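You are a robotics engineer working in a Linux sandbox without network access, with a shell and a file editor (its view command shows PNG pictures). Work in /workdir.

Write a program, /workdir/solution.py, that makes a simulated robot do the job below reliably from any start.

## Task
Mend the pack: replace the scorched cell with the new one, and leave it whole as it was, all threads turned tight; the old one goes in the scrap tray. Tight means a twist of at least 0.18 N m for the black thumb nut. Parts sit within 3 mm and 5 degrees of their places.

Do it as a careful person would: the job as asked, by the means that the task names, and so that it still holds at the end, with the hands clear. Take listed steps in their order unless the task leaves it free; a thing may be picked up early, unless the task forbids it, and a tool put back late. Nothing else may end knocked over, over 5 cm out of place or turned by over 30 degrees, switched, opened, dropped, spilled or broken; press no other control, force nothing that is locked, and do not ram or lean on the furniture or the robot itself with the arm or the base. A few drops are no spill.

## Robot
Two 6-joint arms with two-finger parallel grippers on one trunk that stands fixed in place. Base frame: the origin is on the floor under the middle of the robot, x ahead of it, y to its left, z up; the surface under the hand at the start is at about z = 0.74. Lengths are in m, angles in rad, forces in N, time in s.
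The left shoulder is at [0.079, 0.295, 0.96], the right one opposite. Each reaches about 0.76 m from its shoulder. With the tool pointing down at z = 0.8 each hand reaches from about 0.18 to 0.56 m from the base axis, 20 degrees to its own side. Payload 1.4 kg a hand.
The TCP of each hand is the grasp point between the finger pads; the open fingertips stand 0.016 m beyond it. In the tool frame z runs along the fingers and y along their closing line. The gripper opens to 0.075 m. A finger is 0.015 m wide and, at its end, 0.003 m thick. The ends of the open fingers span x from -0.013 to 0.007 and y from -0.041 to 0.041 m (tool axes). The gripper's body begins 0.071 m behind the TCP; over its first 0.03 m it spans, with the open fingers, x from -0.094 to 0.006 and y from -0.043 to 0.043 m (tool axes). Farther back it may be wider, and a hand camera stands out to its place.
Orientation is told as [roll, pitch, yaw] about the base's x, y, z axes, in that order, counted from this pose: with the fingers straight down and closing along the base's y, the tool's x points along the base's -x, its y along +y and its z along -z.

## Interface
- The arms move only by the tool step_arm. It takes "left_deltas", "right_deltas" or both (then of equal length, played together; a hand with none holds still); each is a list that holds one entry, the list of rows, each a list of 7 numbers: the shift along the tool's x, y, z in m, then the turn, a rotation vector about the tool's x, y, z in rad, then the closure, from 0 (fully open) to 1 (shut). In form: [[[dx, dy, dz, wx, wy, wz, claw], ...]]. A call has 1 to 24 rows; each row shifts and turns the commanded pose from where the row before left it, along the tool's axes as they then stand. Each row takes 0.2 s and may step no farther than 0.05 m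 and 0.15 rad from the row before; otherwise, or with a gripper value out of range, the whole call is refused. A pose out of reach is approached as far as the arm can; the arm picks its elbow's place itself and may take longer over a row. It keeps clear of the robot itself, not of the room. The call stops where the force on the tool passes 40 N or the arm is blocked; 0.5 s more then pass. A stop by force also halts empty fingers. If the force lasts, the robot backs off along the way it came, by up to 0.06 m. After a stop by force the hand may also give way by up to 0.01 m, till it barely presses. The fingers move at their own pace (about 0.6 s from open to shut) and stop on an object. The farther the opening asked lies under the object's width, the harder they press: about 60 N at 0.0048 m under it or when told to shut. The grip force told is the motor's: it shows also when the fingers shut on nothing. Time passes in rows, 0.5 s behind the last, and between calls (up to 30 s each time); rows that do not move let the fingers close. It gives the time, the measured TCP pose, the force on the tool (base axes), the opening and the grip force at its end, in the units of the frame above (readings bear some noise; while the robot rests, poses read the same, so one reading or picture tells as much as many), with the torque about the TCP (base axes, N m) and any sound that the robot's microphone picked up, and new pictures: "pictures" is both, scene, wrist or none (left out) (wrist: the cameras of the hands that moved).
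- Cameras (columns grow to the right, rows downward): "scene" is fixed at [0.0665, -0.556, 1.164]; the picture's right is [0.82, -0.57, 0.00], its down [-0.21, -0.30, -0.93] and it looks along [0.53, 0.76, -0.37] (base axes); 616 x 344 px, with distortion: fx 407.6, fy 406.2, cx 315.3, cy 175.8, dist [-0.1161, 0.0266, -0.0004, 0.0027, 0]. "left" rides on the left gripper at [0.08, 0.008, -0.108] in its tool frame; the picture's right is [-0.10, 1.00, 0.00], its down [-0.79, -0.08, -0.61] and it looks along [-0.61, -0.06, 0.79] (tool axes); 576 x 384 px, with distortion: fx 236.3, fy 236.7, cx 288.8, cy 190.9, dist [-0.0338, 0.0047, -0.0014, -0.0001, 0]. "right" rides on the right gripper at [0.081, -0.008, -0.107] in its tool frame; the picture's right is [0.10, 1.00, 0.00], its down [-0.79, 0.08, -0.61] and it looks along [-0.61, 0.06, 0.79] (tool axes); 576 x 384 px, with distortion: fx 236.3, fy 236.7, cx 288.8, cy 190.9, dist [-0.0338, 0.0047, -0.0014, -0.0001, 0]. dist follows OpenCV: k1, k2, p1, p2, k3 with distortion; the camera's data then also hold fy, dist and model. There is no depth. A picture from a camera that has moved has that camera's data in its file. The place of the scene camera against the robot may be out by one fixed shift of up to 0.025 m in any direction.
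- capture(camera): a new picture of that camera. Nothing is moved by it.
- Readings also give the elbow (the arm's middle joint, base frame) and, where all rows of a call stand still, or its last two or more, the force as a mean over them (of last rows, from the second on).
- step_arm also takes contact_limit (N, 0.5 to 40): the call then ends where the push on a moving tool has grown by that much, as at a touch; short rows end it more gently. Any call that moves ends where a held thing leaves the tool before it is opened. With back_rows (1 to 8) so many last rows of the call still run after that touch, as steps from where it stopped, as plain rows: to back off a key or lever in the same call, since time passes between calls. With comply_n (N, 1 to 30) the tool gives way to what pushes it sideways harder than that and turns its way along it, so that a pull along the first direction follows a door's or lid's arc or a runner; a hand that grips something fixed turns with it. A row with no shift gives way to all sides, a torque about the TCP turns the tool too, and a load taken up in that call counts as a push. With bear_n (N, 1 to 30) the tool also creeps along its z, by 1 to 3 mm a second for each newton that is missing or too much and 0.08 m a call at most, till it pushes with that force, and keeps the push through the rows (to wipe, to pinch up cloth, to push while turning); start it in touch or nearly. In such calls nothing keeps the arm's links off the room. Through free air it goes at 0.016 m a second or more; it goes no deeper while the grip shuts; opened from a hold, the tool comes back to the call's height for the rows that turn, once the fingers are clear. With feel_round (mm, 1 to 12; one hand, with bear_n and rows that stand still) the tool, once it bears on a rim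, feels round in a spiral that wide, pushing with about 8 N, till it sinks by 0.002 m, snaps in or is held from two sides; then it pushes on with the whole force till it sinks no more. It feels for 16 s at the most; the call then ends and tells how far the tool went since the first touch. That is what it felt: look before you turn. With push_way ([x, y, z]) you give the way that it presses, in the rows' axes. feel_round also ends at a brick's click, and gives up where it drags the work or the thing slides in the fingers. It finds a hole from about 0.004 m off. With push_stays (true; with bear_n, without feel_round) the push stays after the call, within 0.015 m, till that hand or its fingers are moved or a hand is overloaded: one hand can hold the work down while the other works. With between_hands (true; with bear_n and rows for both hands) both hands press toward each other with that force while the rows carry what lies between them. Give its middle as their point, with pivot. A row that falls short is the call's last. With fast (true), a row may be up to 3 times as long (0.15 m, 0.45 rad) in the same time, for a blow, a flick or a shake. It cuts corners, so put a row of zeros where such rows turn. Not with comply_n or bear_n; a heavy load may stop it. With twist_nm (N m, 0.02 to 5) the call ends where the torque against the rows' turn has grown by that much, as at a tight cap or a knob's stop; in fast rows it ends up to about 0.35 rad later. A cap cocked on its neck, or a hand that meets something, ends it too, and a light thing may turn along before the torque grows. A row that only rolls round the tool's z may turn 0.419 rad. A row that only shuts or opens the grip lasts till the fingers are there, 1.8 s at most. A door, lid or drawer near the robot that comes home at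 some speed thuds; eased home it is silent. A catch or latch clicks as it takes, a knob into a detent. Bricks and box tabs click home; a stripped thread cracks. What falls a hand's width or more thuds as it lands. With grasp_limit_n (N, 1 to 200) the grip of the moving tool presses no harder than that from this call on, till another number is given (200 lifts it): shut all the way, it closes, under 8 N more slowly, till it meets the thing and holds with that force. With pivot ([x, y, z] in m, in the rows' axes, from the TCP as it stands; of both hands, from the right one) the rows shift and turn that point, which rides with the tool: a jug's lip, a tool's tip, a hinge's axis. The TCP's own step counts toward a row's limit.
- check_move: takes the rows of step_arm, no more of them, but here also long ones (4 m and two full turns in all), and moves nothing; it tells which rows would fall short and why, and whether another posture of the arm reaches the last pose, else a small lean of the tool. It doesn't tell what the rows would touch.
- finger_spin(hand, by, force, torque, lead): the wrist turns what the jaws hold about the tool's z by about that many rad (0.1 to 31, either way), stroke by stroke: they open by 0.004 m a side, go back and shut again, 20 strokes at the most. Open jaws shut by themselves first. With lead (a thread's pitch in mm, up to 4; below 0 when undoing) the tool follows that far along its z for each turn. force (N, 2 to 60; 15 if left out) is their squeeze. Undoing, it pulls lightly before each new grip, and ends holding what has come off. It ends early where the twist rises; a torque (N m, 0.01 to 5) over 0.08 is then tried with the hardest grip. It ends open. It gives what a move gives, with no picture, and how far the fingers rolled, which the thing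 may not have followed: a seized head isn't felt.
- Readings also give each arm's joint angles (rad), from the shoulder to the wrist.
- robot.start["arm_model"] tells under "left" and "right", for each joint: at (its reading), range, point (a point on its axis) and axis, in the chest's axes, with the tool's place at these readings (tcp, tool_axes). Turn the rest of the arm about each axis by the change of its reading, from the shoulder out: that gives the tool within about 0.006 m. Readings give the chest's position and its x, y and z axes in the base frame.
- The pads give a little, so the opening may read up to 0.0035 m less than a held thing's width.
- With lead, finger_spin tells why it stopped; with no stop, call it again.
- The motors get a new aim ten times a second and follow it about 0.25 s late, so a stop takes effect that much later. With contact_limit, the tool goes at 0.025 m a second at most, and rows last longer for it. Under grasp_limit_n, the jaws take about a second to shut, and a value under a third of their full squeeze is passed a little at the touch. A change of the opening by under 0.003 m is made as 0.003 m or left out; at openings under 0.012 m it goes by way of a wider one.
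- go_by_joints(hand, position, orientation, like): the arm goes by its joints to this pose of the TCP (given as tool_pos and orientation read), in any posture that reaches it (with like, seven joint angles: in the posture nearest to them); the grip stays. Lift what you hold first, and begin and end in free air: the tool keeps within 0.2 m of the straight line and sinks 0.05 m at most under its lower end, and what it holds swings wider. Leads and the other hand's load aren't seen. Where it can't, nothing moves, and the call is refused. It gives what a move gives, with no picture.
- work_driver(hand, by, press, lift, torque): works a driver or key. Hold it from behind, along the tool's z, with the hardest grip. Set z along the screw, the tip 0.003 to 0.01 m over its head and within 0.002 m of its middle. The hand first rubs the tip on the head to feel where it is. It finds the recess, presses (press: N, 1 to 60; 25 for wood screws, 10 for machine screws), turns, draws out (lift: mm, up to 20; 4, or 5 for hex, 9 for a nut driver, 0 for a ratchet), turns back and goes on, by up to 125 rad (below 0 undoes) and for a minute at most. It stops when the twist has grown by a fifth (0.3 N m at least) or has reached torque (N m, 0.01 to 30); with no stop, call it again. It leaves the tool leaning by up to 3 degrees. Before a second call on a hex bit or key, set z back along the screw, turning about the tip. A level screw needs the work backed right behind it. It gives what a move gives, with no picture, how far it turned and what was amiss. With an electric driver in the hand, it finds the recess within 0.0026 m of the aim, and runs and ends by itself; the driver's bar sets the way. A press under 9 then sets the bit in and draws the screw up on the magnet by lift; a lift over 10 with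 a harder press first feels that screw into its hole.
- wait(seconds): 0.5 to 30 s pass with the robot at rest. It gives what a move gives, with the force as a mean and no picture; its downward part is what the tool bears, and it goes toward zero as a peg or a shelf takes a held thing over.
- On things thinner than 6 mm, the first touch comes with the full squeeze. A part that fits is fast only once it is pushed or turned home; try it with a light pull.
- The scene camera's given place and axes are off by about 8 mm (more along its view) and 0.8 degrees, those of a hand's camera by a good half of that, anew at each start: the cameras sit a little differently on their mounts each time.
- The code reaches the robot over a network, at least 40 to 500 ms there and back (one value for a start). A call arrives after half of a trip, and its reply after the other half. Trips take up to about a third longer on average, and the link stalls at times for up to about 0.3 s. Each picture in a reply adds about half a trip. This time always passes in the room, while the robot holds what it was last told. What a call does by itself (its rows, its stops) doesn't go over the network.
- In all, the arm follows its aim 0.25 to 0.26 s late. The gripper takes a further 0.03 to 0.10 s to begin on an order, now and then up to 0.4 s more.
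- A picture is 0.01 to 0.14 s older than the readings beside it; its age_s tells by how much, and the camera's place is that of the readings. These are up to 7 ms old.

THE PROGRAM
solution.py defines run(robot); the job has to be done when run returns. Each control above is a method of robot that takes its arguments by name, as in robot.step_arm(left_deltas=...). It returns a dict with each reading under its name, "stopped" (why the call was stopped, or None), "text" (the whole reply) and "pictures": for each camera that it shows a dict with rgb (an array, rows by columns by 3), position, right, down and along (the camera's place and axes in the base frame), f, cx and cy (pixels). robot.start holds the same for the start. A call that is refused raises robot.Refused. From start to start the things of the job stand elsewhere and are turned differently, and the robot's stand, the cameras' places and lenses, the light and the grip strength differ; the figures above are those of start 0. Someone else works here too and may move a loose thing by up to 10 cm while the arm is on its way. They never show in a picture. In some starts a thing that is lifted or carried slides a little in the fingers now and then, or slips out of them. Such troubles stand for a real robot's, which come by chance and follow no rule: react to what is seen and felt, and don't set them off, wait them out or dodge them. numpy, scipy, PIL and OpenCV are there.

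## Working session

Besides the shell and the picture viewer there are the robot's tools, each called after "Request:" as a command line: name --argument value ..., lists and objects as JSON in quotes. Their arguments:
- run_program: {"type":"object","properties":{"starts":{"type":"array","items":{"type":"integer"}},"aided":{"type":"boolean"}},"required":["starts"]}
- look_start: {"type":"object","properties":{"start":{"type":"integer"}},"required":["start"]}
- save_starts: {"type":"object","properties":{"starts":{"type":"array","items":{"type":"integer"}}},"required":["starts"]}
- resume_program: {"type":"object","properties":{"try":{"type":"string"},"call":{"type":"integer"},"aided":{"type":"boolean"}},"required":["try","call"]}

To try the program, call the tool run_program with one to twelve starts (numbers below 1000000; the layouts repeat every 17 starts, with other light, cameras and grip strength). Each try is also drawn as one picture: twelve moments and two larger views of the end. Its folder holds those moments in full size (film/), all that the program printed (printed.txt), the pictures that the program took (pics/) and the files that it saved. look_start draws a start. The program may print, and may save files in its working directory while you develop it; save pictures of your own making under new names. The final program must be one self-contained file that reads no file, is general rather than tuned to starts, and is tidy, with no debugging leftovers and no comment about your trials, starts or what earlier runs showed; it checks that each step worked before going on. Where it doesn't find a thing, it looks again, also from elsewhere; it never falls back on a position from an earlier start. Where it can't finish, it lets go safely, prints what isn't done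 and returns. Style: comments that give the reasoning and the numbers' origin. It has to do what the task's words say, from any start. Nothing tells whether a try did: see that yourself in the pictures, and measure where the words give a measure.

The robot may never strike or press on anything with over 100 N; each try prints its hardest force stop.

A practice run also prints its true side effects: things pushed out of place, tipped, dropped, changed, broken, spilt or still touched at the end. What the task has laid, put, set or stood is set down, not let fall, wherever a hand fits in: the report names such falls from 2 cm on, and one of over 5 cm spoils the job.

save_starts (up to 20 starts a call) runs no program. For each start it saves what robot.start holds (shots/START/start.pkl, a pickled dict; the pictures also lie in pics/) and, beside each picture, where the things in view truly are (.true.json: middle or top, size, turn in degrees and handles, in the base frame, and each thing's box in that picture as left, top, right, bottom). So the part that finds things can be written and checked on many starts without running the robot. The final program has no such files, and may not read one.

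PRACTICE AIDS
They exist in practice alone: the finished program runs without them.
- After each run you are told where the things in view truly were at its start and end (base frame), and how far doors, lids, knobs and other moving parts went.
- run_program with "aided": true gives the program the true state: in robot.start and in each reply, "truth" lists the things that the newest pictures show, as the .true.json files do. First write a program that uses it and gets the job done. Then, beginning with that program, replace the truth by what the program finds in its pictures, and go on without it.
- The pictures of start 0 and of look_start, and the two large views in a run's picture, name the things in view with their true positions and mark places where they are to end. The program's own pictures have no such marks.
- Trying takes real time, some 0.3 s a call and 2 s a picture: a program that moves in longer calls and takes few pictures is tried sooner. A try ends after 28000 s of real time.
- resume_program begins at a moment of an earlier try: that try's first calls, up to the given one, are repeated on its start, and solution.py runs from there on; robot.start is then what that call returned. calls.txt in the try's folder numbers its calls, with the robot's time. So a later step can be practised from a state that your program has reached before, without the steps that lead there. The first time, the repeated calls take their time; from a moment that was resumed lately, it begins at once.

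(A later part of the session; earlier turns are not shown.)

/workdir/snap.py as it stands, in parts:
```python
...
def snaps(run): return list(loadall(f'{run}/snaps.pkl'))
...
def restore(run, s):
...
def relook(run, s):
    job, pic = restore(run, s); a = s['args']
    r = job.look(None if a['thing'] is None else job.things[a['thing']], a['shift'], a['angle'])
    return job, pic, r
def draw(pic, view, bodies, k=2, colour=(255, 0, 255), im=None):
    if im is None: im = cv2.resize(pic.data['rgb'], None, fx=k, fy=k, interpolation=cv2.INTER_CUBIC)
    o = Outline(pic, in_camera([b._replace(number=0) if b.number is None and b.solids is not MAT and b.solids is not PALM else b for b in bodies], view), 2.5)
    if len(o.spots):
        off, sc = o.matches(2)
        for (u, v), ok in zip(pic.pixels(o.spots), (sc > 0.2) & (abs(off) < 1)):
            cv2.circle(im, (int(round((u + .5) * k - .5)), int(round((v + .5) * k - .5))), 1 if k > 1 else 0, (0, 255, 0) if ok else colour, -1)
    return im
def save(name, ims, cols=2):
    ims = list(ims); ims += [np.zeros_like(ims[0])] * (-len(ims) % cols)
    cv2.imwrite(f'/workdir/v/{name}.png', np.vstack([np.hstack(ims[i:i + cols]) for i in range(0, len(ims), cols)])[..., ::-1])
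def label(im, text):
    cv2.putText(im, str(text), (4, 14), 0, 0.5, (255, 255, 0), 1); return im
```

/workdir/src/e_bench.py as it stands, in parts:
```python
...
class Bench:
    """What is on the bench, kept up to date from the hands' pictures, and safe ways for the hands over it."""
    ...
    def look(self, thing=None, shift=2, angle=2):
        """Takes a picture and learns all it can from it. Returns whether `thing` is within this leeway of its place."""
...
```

```bash
cd /workdir && ls runs/020_start18 | head -20; grep -v 'spot \|  fit' runs/020_start18/note.txt | cut -c1-210 | sed -n '1,175p'
```

```text
calls.txt
film
film.png
note.txt
pics
printed.txt
snaps.pkl
solution.py
tape.pkl
   0.0 c0    persist(look over the bench, outer)
   0.0 c0     survey()
   0.0 c0      use(left)
   5.0 c1          . r 11 <-351.3 -460.8 259.8 yaw -45 tilt -0 roll -0> lag [-1.2 -0.8 -0.2] w 75.0 F [ 2.1 -1.7  2.5] Tz -0.03
   6.5 c2         . l 4 <-290.7 139.2 279.1 yaw -10 tilt 25 roll -0> lag [-0.6 -0.8 -0.9] w 75.0 F [ 1.8 -1.6  2.1] Tz -0.04
   6.5 c2      find_pack(<<run_path>.Shape object at 0x7f52406bd130>)
   7.3 c3      -> True
   7.3 c3      use(left)
   9.5 c4          . r 1 <-245.2 -572.6 259.8 yaw -43 tilt -0 roll -0> lag [-1.1 -0.4 -0.2] w 75.0 F [ 0.2  0.  -0.2] Tz 0.01
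  10.9 c5         . l 4 <-129.2 21.9 201.6 yaw 0 tilt 5 roll 0> lag [0.9 1.8 1.5] w 75.0 F [-2.   0.9  0.1] Tz 0.07
  10.9 c5      find_fingers()
  11.7 c6      -> True
  11.7 c6      find_pack(<<run_path>.Shape object at 0x7f52406bd130>)
  12.7 c7      -> True
  14.7 c8         . l 1 <-129.4 20.5 199.6 yaw 0 tilt 5 roll 0> lag [ 0.6  0.5 -0.5] w 75.0 F [-4.5  1.3 -0.4] Tz 0.04
  15.5 c9      look#4 left <-129.2 19.5 199.9 yaw -0 tilt 5 roll 0>
  17.2 c10        . l 4 <-71.1 -110.4 190.6 yaw -15 tilt 30 roll -0> lag [-1.2 -0.4  0.7] w 75.0 F [-4.2  3.9 -0.4] Tz 0.02
  18.1 c11     look#5 left <-78.2 -112.3 188.1 yaw -16 tilt 29 roll -1>
  20.8 c12        . l 9 <-9.5 90.4 180.7 yaw -85 tilt 22 roll 0> lag [0.4 0.6 0.5] w 75.0 F [-4.3  1.6 -1.9] Tz 0.04
  21.6 c13     look#6 left <-9.6 91.9 178.5 yaw -84 tilt 22 roll -0>
  25.3 c14        . l 14 <-70.3 168.7 178.9 yaw 29 tilt 15 roll -0> lag [-0.3 -0.9 -1.1] w 75.0 F [ 4.8 -0.8 -0.5] Tz -0.05
  26.2 c15     look#7 left <-72.5 168.1 178.3 yaw 29 tilt 14 roll -0>
  26.2 c15     use(right)
  28.7 c16         . l 8 <-297.5 368.1 261.2 yaw 47 tilt 3 roll 2> lag [ 0.5  2.  -1.6] w 75.0 F [2.9 2.6 1.5] Tz -0.01
  32.8 c17        . r 17 <-132.6 -25.8 196.2 yaw 0 tilt 7 roll 4> lag [ 0.9 -0.6  2.4] w 75.0 F [-5.3 -6.7 -2.9] Tz 0.06
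  32.8 c17     find_fingers()
  33.6 c18     -> True
  33.6 c18     find_pack(<<run_path>.Shape object at 0x7f52406bd130>)
  34.6 c19     -> True
  36.6 c20        . r 1 <-135.1 -25.4 193.7 yaw -0 tilt 9 roll 4> lag [0.6 1.1 1.6] w 75.0 F [-5.7 -6.3 -2.3] Tz -0.03
  37.5 c21     look#10 right <-133.0 -24.4 194.6 yaw -1 tilt 9 roll 4>
  39.1 c22        . r 4 <-82.6 91.1 182.7 yaw 17 tilt 37 roll 5> lag [-0.7 -0.2  1.5] w 75.0 F [2.2 3.6 0.7] Tz -0.01
  40.0 c23     look#11 right <-91.3 92.1 179.0 yaw 18 tilt 37 roll 6>
  42.9 c24        . r 9 <-9.0 -91.5 178.1 yaw 85 tilt 22 roll -1> lag [ 1.9 -0.1 -1.2] w 75.0 F [5.7 4.7 0.5] Tz -0.04
  43.7 c25     look#12 right <-8.1 -92.2 176.3 yaw 84 tilt 22 roll -1>
  47.5 c26        . r 14 <-71.5 -169.2 179.1 yaw -29 tilt 15 roll -0> lag [-1.3  0.6 -1.1] w 75.0 F [4.6 3.4 1.5] Tz 0.01
  48.3 c27     look#13 right <-74.2 -169.3 177.9 yaw -29 tilt 15 roll -0>
  48.3 c27    -> None  cpu 39.4
  48.3 c27   -> None  cpu 39.4
  48.3 c27   persist(stand the new cell up, put_aside, new cell)
  48.3 c27   persist(take off the left nut, take_off, left nut)
  48.3 c27    unscrew(left nut)
  48.3 c27     plan_strokes(left nut)
  48.3 c27     -> Strokes(left tilt 25 -102..78)
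  48.3 c27     use(left)
  81.7 c28         . r 13 <-289.7 -562.4 262.6 yaw -47 tilt 2 roll 0> lag [ 1.8 -1.2 -0.7] w 75.0 F [ 1.9 -2.1  1.4] Tz -0.02
  84.7 c29        . l 12 <-1.3 85.3 119.3 yaw 77 tilt 24 roll -0> lag [-1.3 -1.6  3.3] w 75.0 F [-5.1  2.2 -1.3] Tz -0.02
  85.6 c30     look#14 left <1.5 85.1 120.1 yaw 77 tilt 24 roll -1>
  88.9 c31        . l 12 <-0.4 85.9 115.0 yaw -12 tilt 25 roll 0> lag [-0.1 -0.6 -0.8] w 75.0 F [ 4.6 -1.  -0.2] Tz 0.06
  89.8 c32     look#15 left <-1.3 85.2 114.5 yaw -12 tilt 25 roll 0>
  93.3 c33        . l 12 <1.7 88.2 118.7 yaw -102 tilt 25 roll 0> lag [1.1 0.6 2.3] w 75.0 F [-5.6  0.  -0.6] Tz 0.01
  94.2 c34     look#16 left <1.0 87.5 119.1 yaw -102 tilt 25 roll 0>
  95.5 c35        . l 1 <0.9 87.1 118.5 yaw -102 tilt 25 roll 0> lag [ 0.2 -0.6  0.7] w 48.1 F [-1.   0.2  0. ] Tz -0.01
  96.3 c36        . l 1 <0.3 86.1 111.3 yaw -103 tilt 25 roll 0> lag [ 0.2 -0.9  1.9] w 48.1 F [-1.5  0.5  1.6] Tz 0.07
  96.3 c36     nut_height(left nut)
  97.2 c37      look#17 left <-0.1 86.6 111.2 yaw -103 tilt 25 roll -0> left nut True [-0.1 87.1 95.8 | -0.2 0.1 0.0]
  97.2 c37     -> 0.0958
  98.4 c38        . l 1 <-0.2 86.8 109.9 yaw -103 tilt 25 roll -0> lag [-0.2 -0.2  0.5] w 48.1 F [-3.1  0.   0.6] Tz 0.0
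 100.0 c39        . l 1 <0.2 85.8 109.5 yaw -103 tilt 25 roll -0> lag [ 0.1 -1.2  0.1] w 26.2 F [-3.1  1.3  0.3] Tz 0.01
 104.9 c40        . l 21 <-0.6 86.3 110.0 yaw 69 tilt 25 roll -0> lag [-0.8 -0.6 -0.1] w 26.2 F [-5.4  2.3 -0.1] Tz -0.09
 110.5 c41        . l 24 <0.9 86.2 110.4 yaw -102 tilt 25 roll -0> lag [ 0.9 -0.8  0.4] w 48.3 F [-3.9 -0.2 -1.1] Tz 0.03
 111.5 c42        . l 1 <-0.1 86.7 108.6 yaw -103 tilt 25 roll -0> lag [-0.1 -0.3 -1.3] w 48.3 F [ 5.7 -1.1 -0.4] Tz 0.02
 112.4 c43        . l 1 <-0.7 86.9 108.4 yaw -103 tilt 25 roll -0> lag [-0.7 -0.1 -1.6] w 48.3 F [ 5.  -0.2 -0.4] Tz 0.02
 113.3 c44        . l 1 <0.1 87.2 109.8 yaw -103 tilt 25 roll 0> lag [ 0.1  0.2 -0.2] w 48.3 F [-0.8 -0.7 -1.2] Tz 0.02
 114.9 c45        . l 1 <0.6 86.1 111.8 yaw -103 tilt 25 roll 0> lag [ 0.6 -0.9  1.8] w 26.9 F [ 1.6 -0.8  0.7] Tz -0.01
 119.8 c46        . l 21 <-0.2 86.6 112.1 yaw 69 tilt 25 roll -0> lag [-0.2 -0.3  1.6] w 26.9 F [-5.1  2.2  0.6] Tz -0.03
 125.5 c47        . l 24 <0.7 86.5 112.4 yaw -102 tilt 25 roll 0> lag [ 0.7 -0.5  1.9] w 47.9 F [ 4.3 -1.7  0.1] Tz 0.03
 126.4 c48        . l 1 <0.0 87.1 110.4 yaw -102 tilt 25 roll -0> lag [-0.   0.1 -0.1] w 47.9 F [ 2.7  0.3 -0.1] Tz 0.03
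 128.2 c49        . l 1 <0.6 86.6 110.3 yaw -103 tilt 25 roll 0> lag [ 0.6 -0.4 -0.1] w 26.9 F [1.2 0.2 0.1] Tz 0.03
 133.1 c50        . l 21 <-0.3 86.3 110.8 yaw 70 tilt 25 roll -0> lag [-0.3 -0.6 -0.2] w 26.9 F [-2.1  1.3 -0.4] Tz -0.06
 138.7 c51        . l 24 <0.4 86.7 111.7 yaw -102 tilt 25 roll 0> lag [ 0.4 -0.3  0.7] w 47.9 F [ 2.9 -0.9  0.2] Tz 0.04
 140.3 c52        . l 1 <0.1 86.2 110.6 yaw -103 tilt 25 roll 0> lag [ 0.1 -0.8 -0.4] w 26.5 F [-0.5 -0.5  0. ] Tz 0.04
 145.2 c53        . l 21 <0.3 86.9 111.2 yaw 70 tilt 25 roll -0> lag [ 0.3 -0.  -0.2] w 26.5 F [-1.6  1.  -0.6] Tz -0.08
 150.8 c54        . l 24 <-0.2 87.1 111.5 yaw -102 tilt 25 roll 0> lag [-0.2  0.1  0.1] w 48.5 F [-5.9  0.7 -0.3] Tz 0.02
 150.8 c54     nut_height(left nut)
 151.7 c55      look#18 left <0.2 86.4 112.3 yaw -103 tilt 25 roll 0> left nut True [0.0 87.1 97.8 | -0.3 0.1 0.0]
 151.7 c55     -> 0.0978
 152.8 c56        . l 1 <0.5 86.4 112.2 yaw -102 tilt 25 roll 0> lag [ 0.5 -0.5  0.8] w 48.5 F [0.4 0.3 1. ] Tz 0.01
 153.7 c57        . l 1 <0.1 86.8 111.1 yaw -102 tilt 25 roll 0> lag [ 0.  -0.2 -0.3] w 48.5 F [-4.1  0.5  0.4] Tz -0.03
 155.3 c58        . l 1 <-0.1 86.9 110.0 yaw -103 tilt 25 roll 0> lag [-0.2 -0.1 -1.4] w 26.7 F [0.9 0.1 0. ] Tz -0.01
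 160.2 c59        . l 21 <-0.4 86.0 110.5 yaw 70 tilt 25 roll 0> lag [-0.5 -1.2 -1.3] w 26.7 F [-4.   2.8  1.2] Tz -0.06
 165.8 c60        . l 24 <-0.0 86.7 111.0 yaw -102 tilt 25 roll -0> lag [-0.1 -0.3 -0.9] w 47.7 F [2.5 0.5 0.1] Tz 0.06
 167.5 c61        . l 1 <0.0 86.2 110.5 yaw -103 tilt 25 roll -0> lag [-0.  -0.8 -1.4] w 26.9 F [ 0.2 -0.4  0.3] Tz 0.04
 172.3 c62        . l 21 <-0.1 86.7 111.2 yaw 70 tilt 25 roll 0> lag [-0.  -0.3 -1.1] w 26.9 F [-6.8  3.6  0. ] Tz -0.06
 178.0 c63        . l 24 <-0.0 86.5 111.8 yaw -103 tilt 25 roll -0> lag [ 0.  -0.5 -0.6] w 47.9 F [-6.   0.  -0.6] Tz 0.05
 179.6 c64        . l 1 <-0.3 86.6 110.2 yaw -102 tilt 25 roll -0> lag [-0.4 -0.4 -2.2] w 26.9 F [ 5.3 -1.2  0.5] Tz 0.01
 184.5 c65        . l 21 <-0.2 86.0 111.0 yaw 70 tilt 25 roll 0> lag [-0.1 -1.  -1.8] w 26.9 F [-5.9  3.9 -0.3] Tz -0.08
 190.3 c66        . l 24 <0.5 85.5 112.4 yaw -102 tilt 25 roll -0> lag [ 0.5 -1.5 -0.4] w 47.9 F [-7.   0.8 -0.9] Tz 0.01
 191.2 c67        . l 1 <0.5 86.2 113.1 yaw -102 tilt 25 roll -0> lag [ 0.5 -0.8  0.3] w 47.9 F [ 3.  -0.8 -0.6] Tz 0.04
 192.8 c68        . l 1 <-0.2 86.7 111.1 yaw -102 tilt 25 roll -0> lag [-0.2 -0.3 -1.7] w 26.5 F [ 4.2 -1.5  0.7] Tz 0.03
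 197.7 c69        . l 21 <-0.1 86.2 111.3 yaw 70 tilt 25 roll 0> lag [-0.  -0.8 -1.9] w 26.5 F [-6.4  2.7 -0.1] Tz -0.07
 203.4 c70        . l 24 <-0.1 85.0 113.7 yaw -102 tilt 25 roll 0> lag [-0.1 -1.9  0.4] w 48.5 F [ 0.8 -0.7 -0.4] Tz 0.04
 203.4 c70     nut_height(left nut)
 204.3 c71      look#19 left <0.5 85.2 113.3 yaw -102 tilt 25 roll 0> left nut True [-0.1 87.2 99.6 | -0.2 -0.0 -0.0]
 204.3 c71     -> 0.0996
 205.4 c72        . l 1 <-0.7 86.1 112.6 yaw -102 tilt 25 roll -0> lag [-0.7 -0.9 -0.7] w 48.5 F [ 3.5 -0.7  0.2] Tz 0.02
 206.3 c73        . l 1 <-0.3 86.4 113.4 yaw -102 tilt 25 roll -0> lag [-0.2 -0.6  0.1] w 48.5 F [-2.8  0.3 -0.5] Tz 0.03
 208.1 c74        . l 1 <0.1 86.7 114.1 yaw -103 tilt 25 roll -0> lag [ 0.2 -0.3  0.8] w 26.5 F [ 1.  -0.6  2.5] Tz -0.02
 213.1 c75        . l 21 <-0.3 86.7 114.6 yaw 69 tilt 25 roll -0> lag [-0.3 -0.1  0.7] w 26.5 F [-5.8  2.2  0. ] Tz -0.05
 218.9 c76        . l 24 <0.3 85.7 114.6 yaw -103 tilt 25 roll 0> lag [ 0.3 -1.3  0.8] w 48.3 F [-5.8  1.  -0.8] Tz 0.06
 219.8 c77        . l 1 <0.8 87.5 114.5 yaw -103 tilt 25 roll 0> lag [0.8 0.5 0.6] w 48.3 F [-0.2 -0.3  1.8] Tz 0.05
 220.7 c78        . l 1 <0.2 87.4 113.5 yaw -103 tilt 25 roll -0> lag [ 0.2  0.4 -0.3] w 48.3 F [ 0.6 -0.4  0. ] Tz 0.05
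 222.3 c79        . l 1 <-0.4 87.3 112.2 yaw -102 tilt 25 roll -0> lag [-0.3  0.3 -1.6] w 26.9 F [-0.4  0.2  0. ] Tz -0.03
 227.2 c80        . l 21 <-0.5 86.4 112.7 yaw 70 tilt 25 roll 0> lag [-0.4 -0.5 -1.5] w 26.9 F [-6.7  3.2  0.4] Tz -0.08
 232.9 c81        . l 24 <-0.6 86.9 113.8 yaw -103 tilt 25 roll -0> lag [-0.5 -0.1 -0.4] w 47.9 F [-6.1  0.2 -0.9] Tz 0.02
 234.7 c82        . l 1 <-0.5 86.7 112.0 yaw -103 tilt 25 roll -0> lag [-0.4 -0.3 -2.2] w 26.9 F [-1.6  0.   0.5] Tz 0.02
 239.6 c83        . l 21 <-0.8 86.0 112.4 yaw 69 tilt 25 roll 0> lag [-0.8 -0.9 -2.3] w 26.9 F [-5.9  2.3 -1.2] Tz -0.07
 245.2 c84        . l 24 <-0.7 86.0 114.3 yaw -102 tilt 25 roll 0> lag [-0.7 -1.  -0.5] w 47.9 F [-5.2  0.5 -0.7] Tz 0.03
 245.2 c84     nut_height(left nut)
 246.1 c85      look#20 left <-0.8 85.8 114.3 yaw -102 tilt 25 roll 0> left nut True [-0.1 87.1 101.0 | -0.2 0.1 0.0]
 246.1 c85     -> 0.1010
 247.2 c86        . l 1 <0.3 86.4 114.7 yaw -102 tilt 25 roll 0> lag [ 0.3 -0.6 -0.1] w 47.9 F [-5.2  0.6  0.2] Tz 0.01
 248.9 c87        . l 1 <-0.1 86.7 114.5 yaw -103 tilt 25 roll -0> lag [-0.1 -0.3 -0.2] w 26.5 F [1.4 0.1 1.2] Tz -0.02
 253.7 c88        . l 21 <-0.3 86.8 115.0 yaw 69 tilt 25 roll 0> lag [-0.4 -0.3 -0.3] w 26.5 F [-5.8  3.   0. ] Tz -0.07
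 259.4 c89        . l 24 <-0.6 86.2 116.0 yaw -102 tilt 25 roll -0> lag [-0.6 -0.8  0.8] w 48.5 F [-4.9  0.7 -0.7] Tz 0.04
 259.4 c89     nut_height(left nut)
 260.2 c90      look#21 left <-0.6 86.2 115.9 yaw -102 tilt 25 roll -0> left nut True [-0.1 87.2 101.5 | -0.2 0.0 -0.0]
 260.2 c90     -> 0.1015
 261.4 c91        . l 1 <-0.1 87.0 114.9 yaw -102 tilt 25 roll -0> lag [-0.1  0.  -0.3] w 48.5 F [-3.3  0.   0.3] Tz 0.01
 263.0 c92        . l 1 <-0.4 86.5 113.6 yaw -103 tilt 25 roll -0> lag [-0.4 -0.5 -1.6] w 26.7 F [ 1.4  0.6 -0.1] Tz 0.02
 268.1 c93        . l 22 <-0.3 86.0 115.2 yaw 77 tilt 25 roll 0> lag [-0.4 -0.8 -0.1] w 26.7 F [ 3.1 -0.5  0.3] Tz -0.03
 268.1 c93     lift_off(left nut)
 269.1 c94         . l 2 <1.0 85.3 121.9 yaw 77 tilt 24 roll 0> lag [ 1.2 -0.7 -0.2] w 26.7 F [-4.6  1.8 -1.6] Tz 0.02
 271.3 c96         . l 2 <-0.5 86.3 124.5 yaw 77 tilt 24 roll 0> lag [-0.3  0.3 -2.7] w 26.7 F [ 4.9 -1.7 -0.5] Tz 0.04
 272.1 c97      look#23 left <-0.6 86.6 124.7 yaw 77 tilt 24 roll 0> HELD [-0.1 87.6 111.8 | 0.7 -0.2 -0.2] slid [0.2 0.1 0.4 | 0.8 -0.2 -0.0]
 272.1 c97     -> True
 272.1 c97    -> None  cpu 3.4
 272.1 c97    fetch(left nut, Goals(20))
 272.1 c97     best_goal(left nut, Goals(20))
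 272.1 c97     -> [-110.0 150.0 0.0 | 0.0 0.0 -75.0]
 272.1 c97    -> [-110.0 150.0 0.0 | 0.0 0.0 -75.0]
 272.1 c97    set_down(left nut, [-110.0 150.0 0.0 | 0.0 0.0 -75.0])
 275.7 c98        . l 12 <-112.0 149.8 88.2 yaw 2 tilt 23 roll -0> lag [-1.  -0.2 -1.6] w 26.5 F [ 3.2 -1.8 -0.4] Tz 0.04
 276.5 c99     look#24 left <-113.9 150.3 86.7 yaw 2 tilt 23 roll -0> HELD [-113.1 150.1 73.7 | -0.5 0.2 -75.0] slid [0.2 0.1 0.4 | 0.9 -0.3 -0.0]
 278.1 c100       . l 3 <-110.8 150.0 43.7 yaw 2 tilt 23 roll -0> lag [-0.2  0.   0.6] w 26.5 F [-0.4 -1.   2.6] Tz 0.0
 279.0 c101    look#25 left <-110.5 150.2 44.0 yaw 2 tilt 23 roll -0> HELD [-109.6 150.0 31.0 | -0.3 -0.0 -75.0] slid [0.2 0.0 0.4 | 1.0 -0.3 -0.0]
 280.4 c102       . l 2 <-111.7 150.4 22.9 yaw 2 tilt 23 roll -0> lag [-0.7  0.3  0. ] w 26.5 F [-1.2  0.7  1.4] Tz 0.0
 280.4 c102    lower([-110.0 150.0 0.0 | 0.0 0.0 -75.0], array(7,))
 281.3 c103        . l 1 <-110.7 149.9 19.7 yaw 2 tilt 23 roll -0> lag [ 0.2 -0.2  0.7] w 26.5 F [-1.1  0.9  1. ] Tz -0.04
 282.1 c104        . l 1 <-110.7 149.7 16.0 yaw 2 tilt 23 roll -0> lag [ 0.1 -0.4 -0. ] w 26.5 F [ 0.9 -0.6 -0.1] Tz 0.0
 283.0 c105        . l 1 <-110.9 149.2 12.7 yaw 2 tilt 23 roll -0> lag [-0.1 -0.9 -0.3] w 26.5 F [0.4 0.  1.5] Tz 0.02
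 283.8 c106        . l 1 <-110.6 149.5 10.9 yaw 2 tilt 23 roll -0> lag [ 0.3 -0.6  0.9] w 26.5 F [-0.8  1.1  6.5] Tz -0.01
 284.7 c107        . l 1 <-110.8 149.9 10.1 yaw 2 tilt 24 roll -0> lag [ 0.1 -0.2  3.1] w 26.5 F [-5.8  1.4 18.6] Tz 0.03
 285.5 c108        . l 1 <-109.5 150.0 7.8 yaw 2 tilt 24 roll -0> lag [ 1.3 -0.1  3.8] w 26.5 F [-8.1  1.4 24.1] Tz 0.04
 286.4 c109        . l 1 <-109.2 150.0 8.6 yaw 2 tilt 24 roll -0> lag [ 1.7 -0.1  1.5] w 26.2 F [-0.1  0.2 12. ] Tz -0.01
 286.4 c109    -> -0.0044
 286.4 c109    let_go(0.0000)
 287.4 c110        . l 1 <-109.6 147.2 8.5 yaw 2 tilt 24 roll -1> lag [ 1.2 -2.8  1.5] w 48.1 F [-1.  -1.4  8.7] Tz 0.09
 288.2 c111     look#26 left <-109.4 146.4 9.5 yaw 2 tilt 24 roll -1> left nut False [-108.2 149.9 -4.4 | 0.2 -0.3 -75.1]
 288.2 c111    !! let_go: Mishap the left nut isn't where it was
 288.2 c111   !! set_down: Mishap the left nut isn't where it was
 289.5 c112      . l 1 <-109.4 146.7 9.5 yaw 2 tilt 24 roll -1> lag [ 1.2 -2.5  1.5] w 48.1 F [ 0.1 -3.6  8.7] Tz 0.06
 289.5 c112   find(left nut)
 291.4 c113       . l 6 <-109.3 148.0 83.7 yaw 2 tilt 24 roll -1> lag [ 0.3  1.1 -1.6] w 48.3 F [-0.1  0.3 -1.5] Tz -0.01
 292.2 c114    look#27 left <-109.8 148.3 83.2 yaw 2 tilt 24 roll -1>
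 292.2 c114  -> None  cpu 5.7
 292.2 c114  persist(take off the right nut, take_off, right nut)
 292.2 c114   unscrew(right nut)
 292.2 c114    plan_strokes(right nut)
 292.2 c114    -> Strokes(left tilt 25 -105..35)
 295.9 c115       . l 7 <-0.6 -87.3 133.2 yaw 35 tilt 25 roll -0> lag [-1.  -0.3  0.9] w 48.3 F [-6.5  5.  -1.6] Tz -0.03
 296.8 c116    look#28 left <-2.1 -88.0 133.7 yaw 34 tilt 25 roll -0>
 299.6 c117       . l 9 <-0.3 -86.8 129.9 yaw -35 tilt 25 roll 0> lag [-0.7  0.2 -1.8] w 48.3 F [ 6.5 -3.6 -0.2] Tz 0.06
 300.4 c118    look#29 left <-1.1 -86.6 129.6 yaw -34 tilt 25 roll 1>
 303.4 c119       . l 9 <0.9 -86.5 135.9 yaw -105 tilt 25 roll 0> lag [0.5 0.5 3.8] w 48.3 F [-1.4 -0.1  0.8] Tz 0.03
 304.2 c120    look#30 left <-0.7 -85.5 134.7 yaw -105 tilt 25 roll -0>
 305.4 c121       . l 1 <-0.7 -85.5 134.6 yaw -105 tilt 25 roll -0> lag [-0.9  0.6  1.1] w 48.3 F [ 0.2 -0.2  2.1] Tz -0.02
 306.6 c122       . l 2 <-0.4 -87.2 110.5 yaw -105 tilt 25 roll -0> lag [-0.7  0.   0.9] w 48.3 F [ 3.6 -2.7  0.2] Tz -0.03
 306.6 c122    nut_height(right nut)
 307.5 c123     look#31 left <-0.4 -85.9 108.9 yaw -105 tilt 25 roll -0> right nut True [0.2 -86.9 95.8 | -0.2 0.1 -0.0]
 307.5 c123    -> 0.0958
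 308.6 c124       . l 1 <-0.3 -87.2 109.7 yaw -105 tilt 25 roll 0> lag [-0.2 -0.1  0.2] w 48.3 F [-6.1  2.7 -0.1] Tz -0.04
 310.5 c125       . l 1 <-0.5 -87.9 110.9 yaw -105 tilt 25 roll 0> lag [-0.4 -0.7  1.3] w 26.2 F [ 4.6 -1.8  3.7] Tz -0.03
 314.8 c126       . l 17 <-1.9 -88.6 111.5 yaw 34 tilt 25 roll -0> lag [-1.6 -0.7  1.4] w 26.2 F [ 5.3 -3.9  4.6] Tz -0.06
 319.8 c127       . l 20 <-0.0 -87.8 110.6 yaw -105 tilt 25 roll 0> lag [-0.1 -0.8  0.6] w 48.3 F [ 4.4 -3.3  0.8] Tz 0.02
```

```bash
cd /workdir && awk '/lift_off\(right/{f=1} f' runs/020_start18/note.txt | grep -v 'spot ' | cut -c1-200 | sed -n '1,150p' | sed 's/  */ /g'
```

```text
 501.8 c199 lift_off(right nut)
 502.9 c200 . l 2 <0.2 -89.0 125.7 yaw 35 tilt 25 roll -1> lag [ 1. -0.6 0.7] w 26.9 F [-4.7 3.1 -1.3] Tz 0.0
 503.7 c201 fit 314/357 38/38 242/283 view [-1.3 1.6 0.6] [0.5 0.4 0.1]
 505.1 c202 . l 2 <0.1 -89.3 132.7 yaw 35 tilt 25 roll -1> lag [ 0.9 -0.8 2.7] w 26.9 F [-7.2 5.3 -1. ] Tz 0.03
 505.9 c203 fit 351/384 39/39 228/266 view [-0.3 0.3 -0.6] [ 0.3 0. -0. ]
 505.9 c203 look#38 left <0.6 -88.8 132.8 yaw 35 tilt 25 roll -1> HELD [1.9 -88.3 116.6 | -0.0 -0.9 -0.0] slid [-0.1 -0.3 -0.1 | 0.1 -0.4 0.0]
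 505.9 c203 -> True
 505.9 c203 -> None cpu 4.2
 505.9 c203 fetch(right nut, Goals(20))
 505.9 c203 best_goal(right nut, Goals(20))
 505.9 c203 -> [-100.0 -150.0 0.0 | 0.0 0.0 -30.0]
 505.9 c203 -> [-100.0 -150.0 0.0 | 0.0 0.0 -30.0]
 505.9 c203 set_down(right nut, [-100.0 -150.0 0.0 | 0.0 0.0 -30.0])
 507.9 c204 . l 5 <-101.3 -149.8 94.6 yaw 5 tilt 24 roll -0> lag [0.3 0.5 1.3] w 26.9 F [ 5. -5.5 -0.9] Tz 0.04
 508.8 c205 fit 315/355 38/38 221/226 view [-0. 1.2 -0.2] [-0. 0.1 -0.2]
 508.8 c205 look#39 left <-102.1 -149.9 93.2 yaw 5 tilt 24 roll -0> HELD [-101.0 -149.9 77.1 | 0.2 0.0 -30.0] slid [-0.1 -0.3 -0.1 | 0.1 -0.4 0.0]
 510.5 c206 . l 4 <-101.5 -150.3 49.9 yaw 5 tilt 24 roll -0> lag [-0.5 -0.2 3.1] w 26.9 F [ 0.1 -2.7 0.4] Tz -0.01
 511.3 c207 fit 268/336 38/39 227/232 view [ 0.3 0. -0.6] [0. 0. 0.]
 511.3 c207 look#40 left <-101.0 -150.5 49.3 yaw 5 tilt 24 roll -0> HELD [-99.8 -150.6 33.1 | 0.0 -0.3 -30.1] slid [-0.1 -0.3 -0.1 | 0.0 -0.4 0.0]
 512.7 c208 . l 2 <-101.2 -149.9 29.5 yaw 5 tilt 24 roll -0> lag [ 0.1 -0.2 3.2] w 26.9 F [-0.7 0. 1.4] Tz 0.02
 512.7 c208 lower([-100.0 -150.0 0.0 | 0.0 0.0 -30.0], array(7,))
 513.5 c209 . l 1 <-101.4 -149.9 24.5 yaw 5 tilt 24 roll -0> lag [-0.3 0.1 2.3] w 26.9 F [-2. 2.8 0.4] Tz -0.01
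 514.5 c210 . l 1 <-100.8 -149.9 21.6 yaw 5 tilt 24 roll -0> lag [0.3 0. 2.4] w 26.9 F [-2.9 3.3 1.1] Tz -0.04
 515.3 c211 . l 1 <-100.5 -150.3 19.0 yaw 5 tilt 24 roll -0> lag [ 0.6 -0.4 2.8] w 26.9 F [-0.3 -0.2 1.4] Tz -0.02
 516.1 c212 . l 1 <-101.2 -150.3 16.4 yaw 5 tilt 24 roll -0> lag [-0. -0.3 3.2] w 26.9 F [0.3 0.1 0.9] Tz -0.04
 517.0 c213 . l 1 <-101.2 -150.0 14.7 yaw 5 tilt 24 roll -0> lag [-0. -0.1 4.5] w 26.9 F [-0.5 -0.8 5.6] Tz 0.03
 517.9 c214 . l 1 <-101.2 -149.8 14.2 yaw 5 tilt 24 roll -0> lag [0. 0.2 7. ] w 26.9 F [ 0. -1.2 9.7] Tz 0.02
 518.7 c215 . l 1 <-101.0 -150.1 14.8 yaw 5 tilt 24 roll -0> lag [ 0.2 -0.2 3.9] w 26.9 F [-3.7 3.7 3.3] Tz -0.03
 518.7 c215 -> -0.0014
 518.7 c215 let_go(0.0000)
 519.8 c216 . l 1 <-101.1 -150.1 14.8 yaw 5 tilt 24 roll -0> lag [ 0.1 -0.2 3.9] w 47.9 F [-1.1 1.4 1.9] Tz -0.02
 520.6 c217 fit 193/219 34/60 205/217 view [ 0.3 -0.4 -0.5] [0.1 0. 0.1]
 520.6 c217 look#41 left <-100.5 -150.6 15.1 yaw 5 tilt 24 roll -0> right nut True [-100.9 -150.9 0.0 | 0.0 -0.1 -30.0]
 520.6 c217 -> None cpu 5.1
 520.6 c217 persist(take off the cover, take_off, cover)
 520.6 c217 fetch(cover, Goals(34))
 520.6 c217 pick(cover, <0.0 0.0 13.0 yaw -90 tilt 25 roll 0>)
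 525.2 c218 . l 17 <1.2 0.5 117.6 yaw -90 tilt 25 roll 0> lag [1.8 0.3 1.8] w 47.9 F [ 1.9 -0.5 1.3] Tz 0.03
 526.2 c219 . l 1 <1.4 0.8 117.2 yaw -90 tilt 25 roll -0> lag [1.5 0.5 0.8] w 67.8 F [-5.2 0.7 -0.8] Tz 0.03
 527.1 c220 fit 6/8 192/196 127/127 view [0.1 0.1 0.6] [-0. -0.1 0.1]
 527.1 c220 look#42 left <1.6 1.4 117.3 yaw -90 tilt 25 roll -0> cover True [0.4 -0.1 70.7 | -0.1 0.0 0.2]
 528.2 c221 . l 1 <0.7 0.7 113.7 yaw -90 tilt 25 roll -0> lag [0.3 0.8 2. ] w 67.8 F [0.2 0.4 1.4] Tz 0.04
 529.1 c222 fit 7/10 195/200 131/131 view [0.2 0.2 0.3] [-0. -0.1 0.1]
 529.1 c222 look#43 left <0.8 1.1 113.6 yaw -90 tilt 25 roll -0> cover True [0.5 -0.3 70.8 | 0.1 0.0 0.1]
 530.4 c223 . l 2 <1.3 0.2 86.0 yaw -90 tilt 25 roll -0> lag [0.8 0.6 2.2] w 67.8 F [ 2.4 -0.2 -0.2] Tz 0.05
 531.3 c224 fit 29/40 186/192 67/91 view [-0.6 0.1 0.2] [ 0.1 -0. -0.1]
 531.3 c224 look#44 left <1.4 0.3 85.6 yaw -90 tilt 25 roll -0> cover True [0.7 -0.2 70.7 | -0.2 -0.0 0.1]
 532.5 c225 . l 1 <0.3 0.3 82.2 yaw -90 tilt 25 roll -0> lag [-0.2 0.3 -1.5] w 67.8 F [ 3.9 -1.1 0.2] Tz -0.03
 533.5 c226 . l 1 <0.4 0.1 82.2 yaw -90 tilt 25 roll -0> lag [-0.3 0.3 -1.5] w 67.8 F [-3.1 1. -1.4] Tz -0.05
 534.4 c227 . l 1 <1.2 0.1 83.1 yaw -90 tilt 25 roll 0> lag [ 0.4 0.2 -0.6] w 67.8 F [ 4.2 -0.4 -0.6] Tz -0.01
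 536.2 c228 . l 1 <0.5 -0.7 84.6 yaw -90 tilt 26 roll 0> lag [-0.2 -0.5 0.9] w 47.9 F [0.9 0.5 0.3] Tz -0.02
 537.4 c229 . l 2 <0.3 -0.6 90.2 yaw -90 tilt 26 roll 0> lag [-0.1 0.2 -1.8] w 47.9 F [-1.5 0.7 -3.1] Tz 0.02
 538.4 c230 . l 2 <-0.1 -0.3 97.7 yaw -90 tilt 26 roll 0> lag [-0.6 0.4 -1.7] w 47.9 F [ 1. -0.5 -1.7] Tz -0.02
 539.5 c231 . l 2 <1.0 -0.7 105.0 yaw -90 tilt 26 roll 0> lag [ 0.5 -0. -1.8] w 47.9 F [-1.9 0.8 -3.5] Tz 0.03
 540.5 c232 . l 2 <0.3 -0.2 111.9 yaw -90 tilt 26 roll 0> lag [-0.1 0.5 -2.3] w 47.9 F [-2.8 0.3 -1.9] Tz -0.01
 541.6 c233 . l 2 <0.5 -1.1 120.3 yaw -90 tilt 26 roll 0> lag [-0. -0.3 -1.3] w 47.9 F [ 3.9 -2.3 -1.4] Tz 0.0
 542.4 c234 fit 0/0 186/193 0/0 view [ 0. 0. -0.] [ 0. 0. -0.]
 542.4 c234 fit 0/0 185/192 0/0 view [ 0. 0. -0.] [ 0. 0. -0.]
 542.4 c234 look#45 left <0.6 -1.1 120.2 yaw -90 tilt 26 roll 0> HELD [0.4 -1.3 108.5 | -0.2 -0.0 0.1] slid [0.0 0.0 0.0 | 0.0 -0.0 -0.0]
 542.4 c234 best_goal(cover, Goals(34))
 542.4 c234 -> [-170.0 0.0 0.0 | 0.0 0.0 20.0]
 542.4 c234 -> [-170.0 0.0 0.0 | 0.0 0.0 20.0]
 542.4 c234 set_down(cover, [-170.0 0.0 0.0 | 0.0 0.0 20.0])
 545.3 c235 . l 9 <-171.8 -0.3 88.1 yaw -71 tilt 26 roll -0> lag [-1.7 -0.1 -0.6] w 47.9 F [ 4.3 -1.9 -2.3] Tz -0.03
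 546.2 c236 fit 414/608 204/209 180/238 view [-0.2 0.6 1.2] [-0.2 -0.3 0.1]
 546.2 c236 look#46 left <-171.8 1.6 87.6 yaw -70 tilt 26 roll -0> HELD [-172.1 1.5 75.9 | -0.3 0.6 19.9] slid [-0.0 0.0 0.0 | -0.0 0.1 -0.0]
 548.1 c237 . l 4 <-170.5 0.3 43.3 yaw -70 tilt 26 roll 0> lag [-0.8 0.8 1.3] w 47.9 F [0.3 0.5 1.5] Tz 0.1
 549.0 c238 fit 265/489 199/204 224/229 view [ 0. -0.3 0.2] [-0. -0. -0.1]
 549.0 c238 look#47 left <-170.7 -0.0 43.3 yaw -70 tilt 26 roll 0> HELD [-170.8 -0.2 31.6 | -0.2 -0.2 20.1] slid [-0.0 -0.0 0.0 | 0.0 0.0 -0.0]
 550.5 c239 . l 2 <-169.8 0.1 23.4 yaw -70 tilt 26 roll 0> lag [0.1 0. 1.7] w 47.9 F [ 0.3 -0.6 1.4] Tz 0.02
 550.5 c239 lower([-170.0 0.0 0.0 | 0.0 0.0 20.0], array(7,))
 551.3 c240 . l 1 <-170.8 -0.0 18.8 yaw -70 tilt 25 roll 0> lag [-0.9 -0.1 1.1] w 47.9 F [-2.1 1.1 0.4] Tz -0.03
 552.2 c241 . l 1 <-170.1 -0.1 15.8 yaw -70 tilt 25 roll 0> lag [-0.2 -0.2 1.1] w 47.9 F [-1.6 1.4 0.1] Tz -0.01
 553.0 c242 . l 1 <-169.3 -0.2 12.2 yaw -70 tilt 25 roll 0> lag [ 0.7 -0.3 0.5] w 47.9 F [-3. 0.6 0.7] Tz -0.04
 553.9 c243 . l 1 <-168.7 -0.0 10.6 yaw -70 tilt 26 roll 0> lag [ 1.2 -0.1 1.8] w 47.9 F [ 0.1 -0.7 3.6] Tz -0.02
 554.7 c244 . l 1 <-169.6 -0.9 9.5 yaw -70 tilt 26 roll 0> lag [ 0.3 -0.9 3.7] w 47.9 F [-1.7 2.7 17. ] Tz -0.06
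 555.6 c245 . l 1 <-170.1 -1.5 8.5 yaw -70 tilt 26 roll 0> lag [-0.2 -1.5 5.7] w 47.9 F [-3.1 5.4 24.1] Tz -0.07
 556.4 c246 . l 1 <-169.0 -1.2 9.5 yaw -70 tilt 26 roll 0> lag [ 0.9 -1.2 2.5] w 47.9 F [-3.1 1.1 7.8] Tz 0.06
 556.4 c246 -> -0.0022
 556.4 c246 let_go(0.0000)
 557.5 c247 . l 1 <-166.5 -0.5 9.1 yaw -70 tilt 26 roll 1> lag [ 3.4 -0.5 2. ] w 67.6 F [-0.3 2.8 4.4] Tz -0.04
 558.3 c248 fit 189/325 255/259 180/191 view [-0.5 -0.2 0.9] [ 0. -0.3 -0. ]
 558.3 c248 look#48 left <-165.4 0.4 9.8 yaw -70 tilt 26 roll 1> cover True [-168.9 -0.8 -0.6 | 0.0 0.1 20.2]
 558.3 c248 -> None cpu 2.8
 558.3 c248 persist(take off the contact strip, take_off, contact strip)
 558.3 c248 fetch(contact strip, Goals(21))
 558.3 c248 pick(contact strip, <0.0 0.0 12.0 yaw -90 tilt 25 roll 0>)
 561.5 c249 . l 10 <0.9 -2.5 92.8 yaw -90 tilt 25 roll 1> lag [ 2. -0.7 4.2] w 67.8 F [-6.2 2.2 0.3] Tz 0.03
 563.6 c250 . l 1 <0.3 -2.3 90.7 yaw -90 tilt 25 roll 0> lag [1. 0.5 0.6] w 37.4 F [-1.4 0.4 -0.4] Tz -0.02
 564.4 c251 fit 207/264 64/174 297/374 view [-0.4 0.5 0.2] [-0.1 -0. -0. ]
 564.4 c251 fit 196/652 299/374 view [-0.3 0.6 0.5] [-0.1 -0. -0. ]
 564.4 c251 look#49 left <0.8 -1.6 90.3 yaw -90 tilt 25 roll 0> contact strip False [0.0 0.0 77.0 | 0.0 0.0 0.0]
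 564.4 c251 !! pick: Mishap the contact strip isn't where it was
 564.4 c251 !! fetch: Mishap the contact strip isn't where it was
 566.2 c252 . l 1 <0.3 -2.1 89.9 yaw -90 tilt 25 roll 0> lag [0.6 0.1 0.2] w 48.3 F [-0.8 0.7 -0.1] Tz -0.02
 566.2 c252 find(contact strip)
 567.5 c253 . l 3 <0.3 -2.4 94.9 yaw -90 tilt 25 roll 0> lag [ 0.1 -0.3 -1.3] w 48.3 F [ 0.6 0.4 -1.4] Tz 0.01
 568.3 c254 fit 206/647 315/389 view [-0.1 0.8 0.4] [-0.1 -0. 0.1]
 568.3 c254 look#50 left <0.5 -1.7 94.3 yaw -90 tilt 25 roll 0>
 568.3 c254 use(left)
 570.3 c255 . r 1 <-290.9 -560.8 262.9 yaw -47 tilt 1 roll 1> lag [ 0.5 0.3 -0.4] w 75.0 F [ 1.3 -1.4 0.9] Tz -0.03
 571.6 c256 . l 3 <20.1 -60.1 180.9 yaw -75 tilt 35 roll 0> lag [ 0.6 1. -0. ] w 48.3 F [ 1.7 -0.1 -1.7] Tz -0.04
 572.6 c257 . l 1 <19.3 -59.7 181.2 yaw -75 tilt 35 roll -0> lag [-0.1 1.6 -0.1] w 75.0 F [ 4.5 -2.2 0.6] Tz -0.01
 573.5 c258 fit 92/213 121/121 view [-0.1 0.6 0.5] [-0.1 -0.1 0.1]
 573.5 c258 look#51 left <19.4 -58.9 180.5 yaw -75 tilt 35 roll -0>
 573.5 c258 use(left)
 575.2 c259 . r 1 <-291.6 -560.6 262.9 yaw -47 tilt 1 roll 1> lag [-0.1 0.5 -0.4] w 75.0 F [ 1.7 -1.6 1.4] Tz -0.02
 576.8 c260 . l 4 <-10.6 88.2 180.0 yaw -85 tilt 23 roll 0> lag [-0.5 -0.9 -0.5] w 75.0 F [ 6.2 -1.2 0.5] Tz 0.04
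 577.6 c261 fit 155/362 189/208 view [-0.2 0.8 0.2] [-0.1 0. 0. ]
 577.6 c261 look#52 left <-10.8 88.8 179.1 yaw -85 tilt 23 roll 0>
 577.6 c261 -> None cpu 2.9
 577.6 c261 fetch(contact strip, Goals(24))
 577.6 c261 pick(contact strip, <0.0 0.0 12.0 yaw 90 tilt 25 roll 0>)
 580.1 c262 . l 4 <-0.8 1.3 90.8 yaw -90 tilt 25 roll 0> lag [-1.3 2.1 1.5] w 75.0 F [-2.1 1. 0.7] Tz -0.04
 582.6 c263 . l 1 <-2.0 -0.0 89.4 yaw -90 tilt 25 roll 0> lag [-1.9 0.1 -0.7] w 36.5 F [-2. 0.6 -1.4] Tz -0.02
 583.4 c264 fit 222/263 65/166 275/356 view [-0.4 0.6 0.3] [-0.1 0. -0. ]
 583.4 c264 fit 206/653 277/355 view [-0.3 0.6 0.5] [-0.1 -0. -0. ]
 583.4 c264 look#53 left <-1.4 0.7 89.0 yaw -90 tilt 25 roll 0> contact strip False [0.5 -0.2 76.6 | 0.2 0.3 -180.0]
 583.4 c264 !! pick: Mishap the contact strip isn't where it was
 583.4 c264 !! fetch: Mishap the contact strip isn't where it was
 585.0 c265 . l 1 <-0.1 0.0 90.0 yaw -90 tilt 25 roll 0> lag [-0.5 -0.5 0.2] w 47.7 F [-4.1 1.3 -0.5] Tz -0.02
 585.0 c265 find(contact strip)
 586.3 c266 . l 3 <-1.8 0.6 93.1 yaw -90 tilt 24 roll 0> lag [-1.6 0.6 -3.1] w 47.7 F [ 0.3 0.7 -1.8] Tz -0.01
 587.1 c267 fit 220/662 309/374 view [-0.1 0.6 -0. ] [-0. -0. 0.]
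 587.1 c267 look#54 left <-1.6 0.9 92.6 yaw -90 tilt 24 roll 0>
 587.1 c267 use(left)
 589.2 c268 . r 1 <-291.7 -560.4 262.8 yaw -47 tilt 1 roll 1> lag [-0.3 0.7 -0.5] w 75.0 F [ 0.7 -0.9 0.7] Tz -0.02
 590.9 c269 . l 5 <19.7 -59.2 178.9 yaw -75 tilt 35 roll 0> lag [ 0.1 1.6 -1.8] w 47.7 F [ 7.4 -2.3 0.6] Tz -0.03
 591.9 c270 . l 1 <19.1 -58.9 179.6 yaw -75 tilt 35 roll 0> lag [-0.3 1.5 -0.7] w 74.5 F [ 5.8 -1.3 1.2] Tz 0.0
 592.8 c271 fit 100/227 134/135 view [-0.7 0.8 1.4] [-0.2 -0.2 0. ]
 592.8 c271 look#55 left <20.0 -57.1 179.0 yaw -75 tilt 35 roll 0>
 592.8 c271 use(left)
 594.5 c272 . r 1 <-291.9 -560.5 262.8 yaw -47 tilt 1 roll 1> lag [-0.4 0.6 -0.5] w 75.0 F [0.4 0.7 0.1] Tz -0.05
 595.9 c273 . l 4 <-8.7 86.5 180.2 yaw -85 tilt 23 roll 0> lag [ 1.8 -1.6 -0.4] w 74.5 F [ 4.3 -1.1 -0.5] Tz 0.02
 596.7 c274 fit 154/366 188/205 view [-0.2 0.8 0.5] [-0.1 -0. 0. ]
 596.7 c274 look#56 left <-8.6 87.4 179.6 yaw -85 tilt 23 roll 0>
 596.7 c274 -> None cpu 3.0
 596.7 c274 fetch(contact strip, Goals(23))
 596.7 c274 pick(contact strip, <0.0 0.0 12.0 yaw -90 tilt 25 roll 0>)
 599.4 c275 . l 4 <0.4 1.1 90.5 yaw -90 tilt 24 roll 0> lag [0.1 2. 1.6] w 74.5 F [ 4.5 -2.1 0.2] Tz -0.05
 602.0 c276 . l 1 <0.5 0.2 89.5 yaw -90 tilt 25 roll 0> lag [ 0.2 0.7 -0.2] w 38.6 F [ 2.2 -0.4 0.3] Tz 0.0
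 602.9 c277 fit 223/269 72/172 269/350 view [-0.3 0.4 0.4] [-0.1 -0.1 -0. ]
 602.9 c277 fit 202/660 270/350 view [-0.3 0.5 0.6] [-0.1 -0.1 0. ]
 602.9 c277 look#57 left <1.0 1.0 89.2 yaw -90 tilt 25 roll 0> contact strip False [0.6 -0.2 76.5 | 0.1 -0.1 0.1]
 602.9 c277 !! pick: Mishap the contact strip isn't where it was
 602.9 c277 !! fetch: Mishap the contact strip isn't where it was
 604.4 c278 . l 1 <1.0 1.2 89.1 yaw -90 tilt 25 roll 0> lag [ 0.2 0.9 -0.3] w 47.7 F [ 0.1 -0.7 -0.6] Tz 0.01
 604.4 c278 find(contact strip)
 605.7 c279 . l 3 <0.9 2.0 93.3 yaw -90 tilt 25 roll -0> lag [-0. 0.8 -2.7] w 47.7 F [ 0.3 0.2 -1.3] Tz -0.01
 606.5 c280 fit 207/656 298/370 view [ 0.1 0.3 -0.5] [ 0. 0.1 -0. ]
```

```bash
cd /workdir && export OMP_NUM_THREADS=1 OPENBLAS_NUM_THREADS=1; cat > see.py <<'E'
"""see.py RUN n n n ... [k=2] : the looks of a run with their outlines"""
from snap import *
from snap import _p,_T,_hand
run=glob.glob(f'runs/{sys.argv[1]}*')[0]; S=snaps(run); ims=[]
opt=dict(k=2,w=760,h=560,cols=3,raw=0,x=288,y=170); ns=[]
for a in sys.argv[2:]:
    if '=' in a: opt[a.split('=')[0]]=int(a.split('=')[1])
    else: ns.append(int(a))
fits=[]; f0=Bench.fit
def keep(self,*a,**k):
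    fits.append(f0(self,*a,**k)); return fits[-1]
Bench.fit=keep
for n in ns:
    s=S[n-1]; del fits[:]
    if s['chain'][0]=='look': job,pic,r=relook(run,s)
    else: job,pic=restore(run,s); job.look(); r=None
    f=fits[0]; k=opt['k']
    print(n,s['chain'][:3],r,[' '.join(f'{a:.0f}/{b}' for a,b in zip(f.found,f.due)) for f in fits])
    im=draw(pic,f.view,f.bodies if not opt['raw'] else [],k)
    ims.append(label(cv2.getRectSubPix(im,(opt['w'],opt['h']),(opt['x']*k,opt['y']*k)),n))
save('a',ims,min(opt['cols'],len(ims)))
E
python3 see.py 020 26 41 49 51 52 48 w=660 h=520
```

```text
26 ['look', '_looked', 'watch'] False ['133/187 29/59 208/228', '135/188 207/228']
41 ['look', '_looked', 'watch'] True ['193/219 34/60 205/217']
49 ['look', '_looked', 'watch'] False ['207/264 64/174 297/374', '196/652 299/374']
51 ['look', '_looked', 'visit'] False ['92/213 121/121']
52 ['look', '_looked', 'visit'] False ['155/362 189/208']
48 ['look', '_looked', 'watch'] True ['189/325 255/259 180/191']
```

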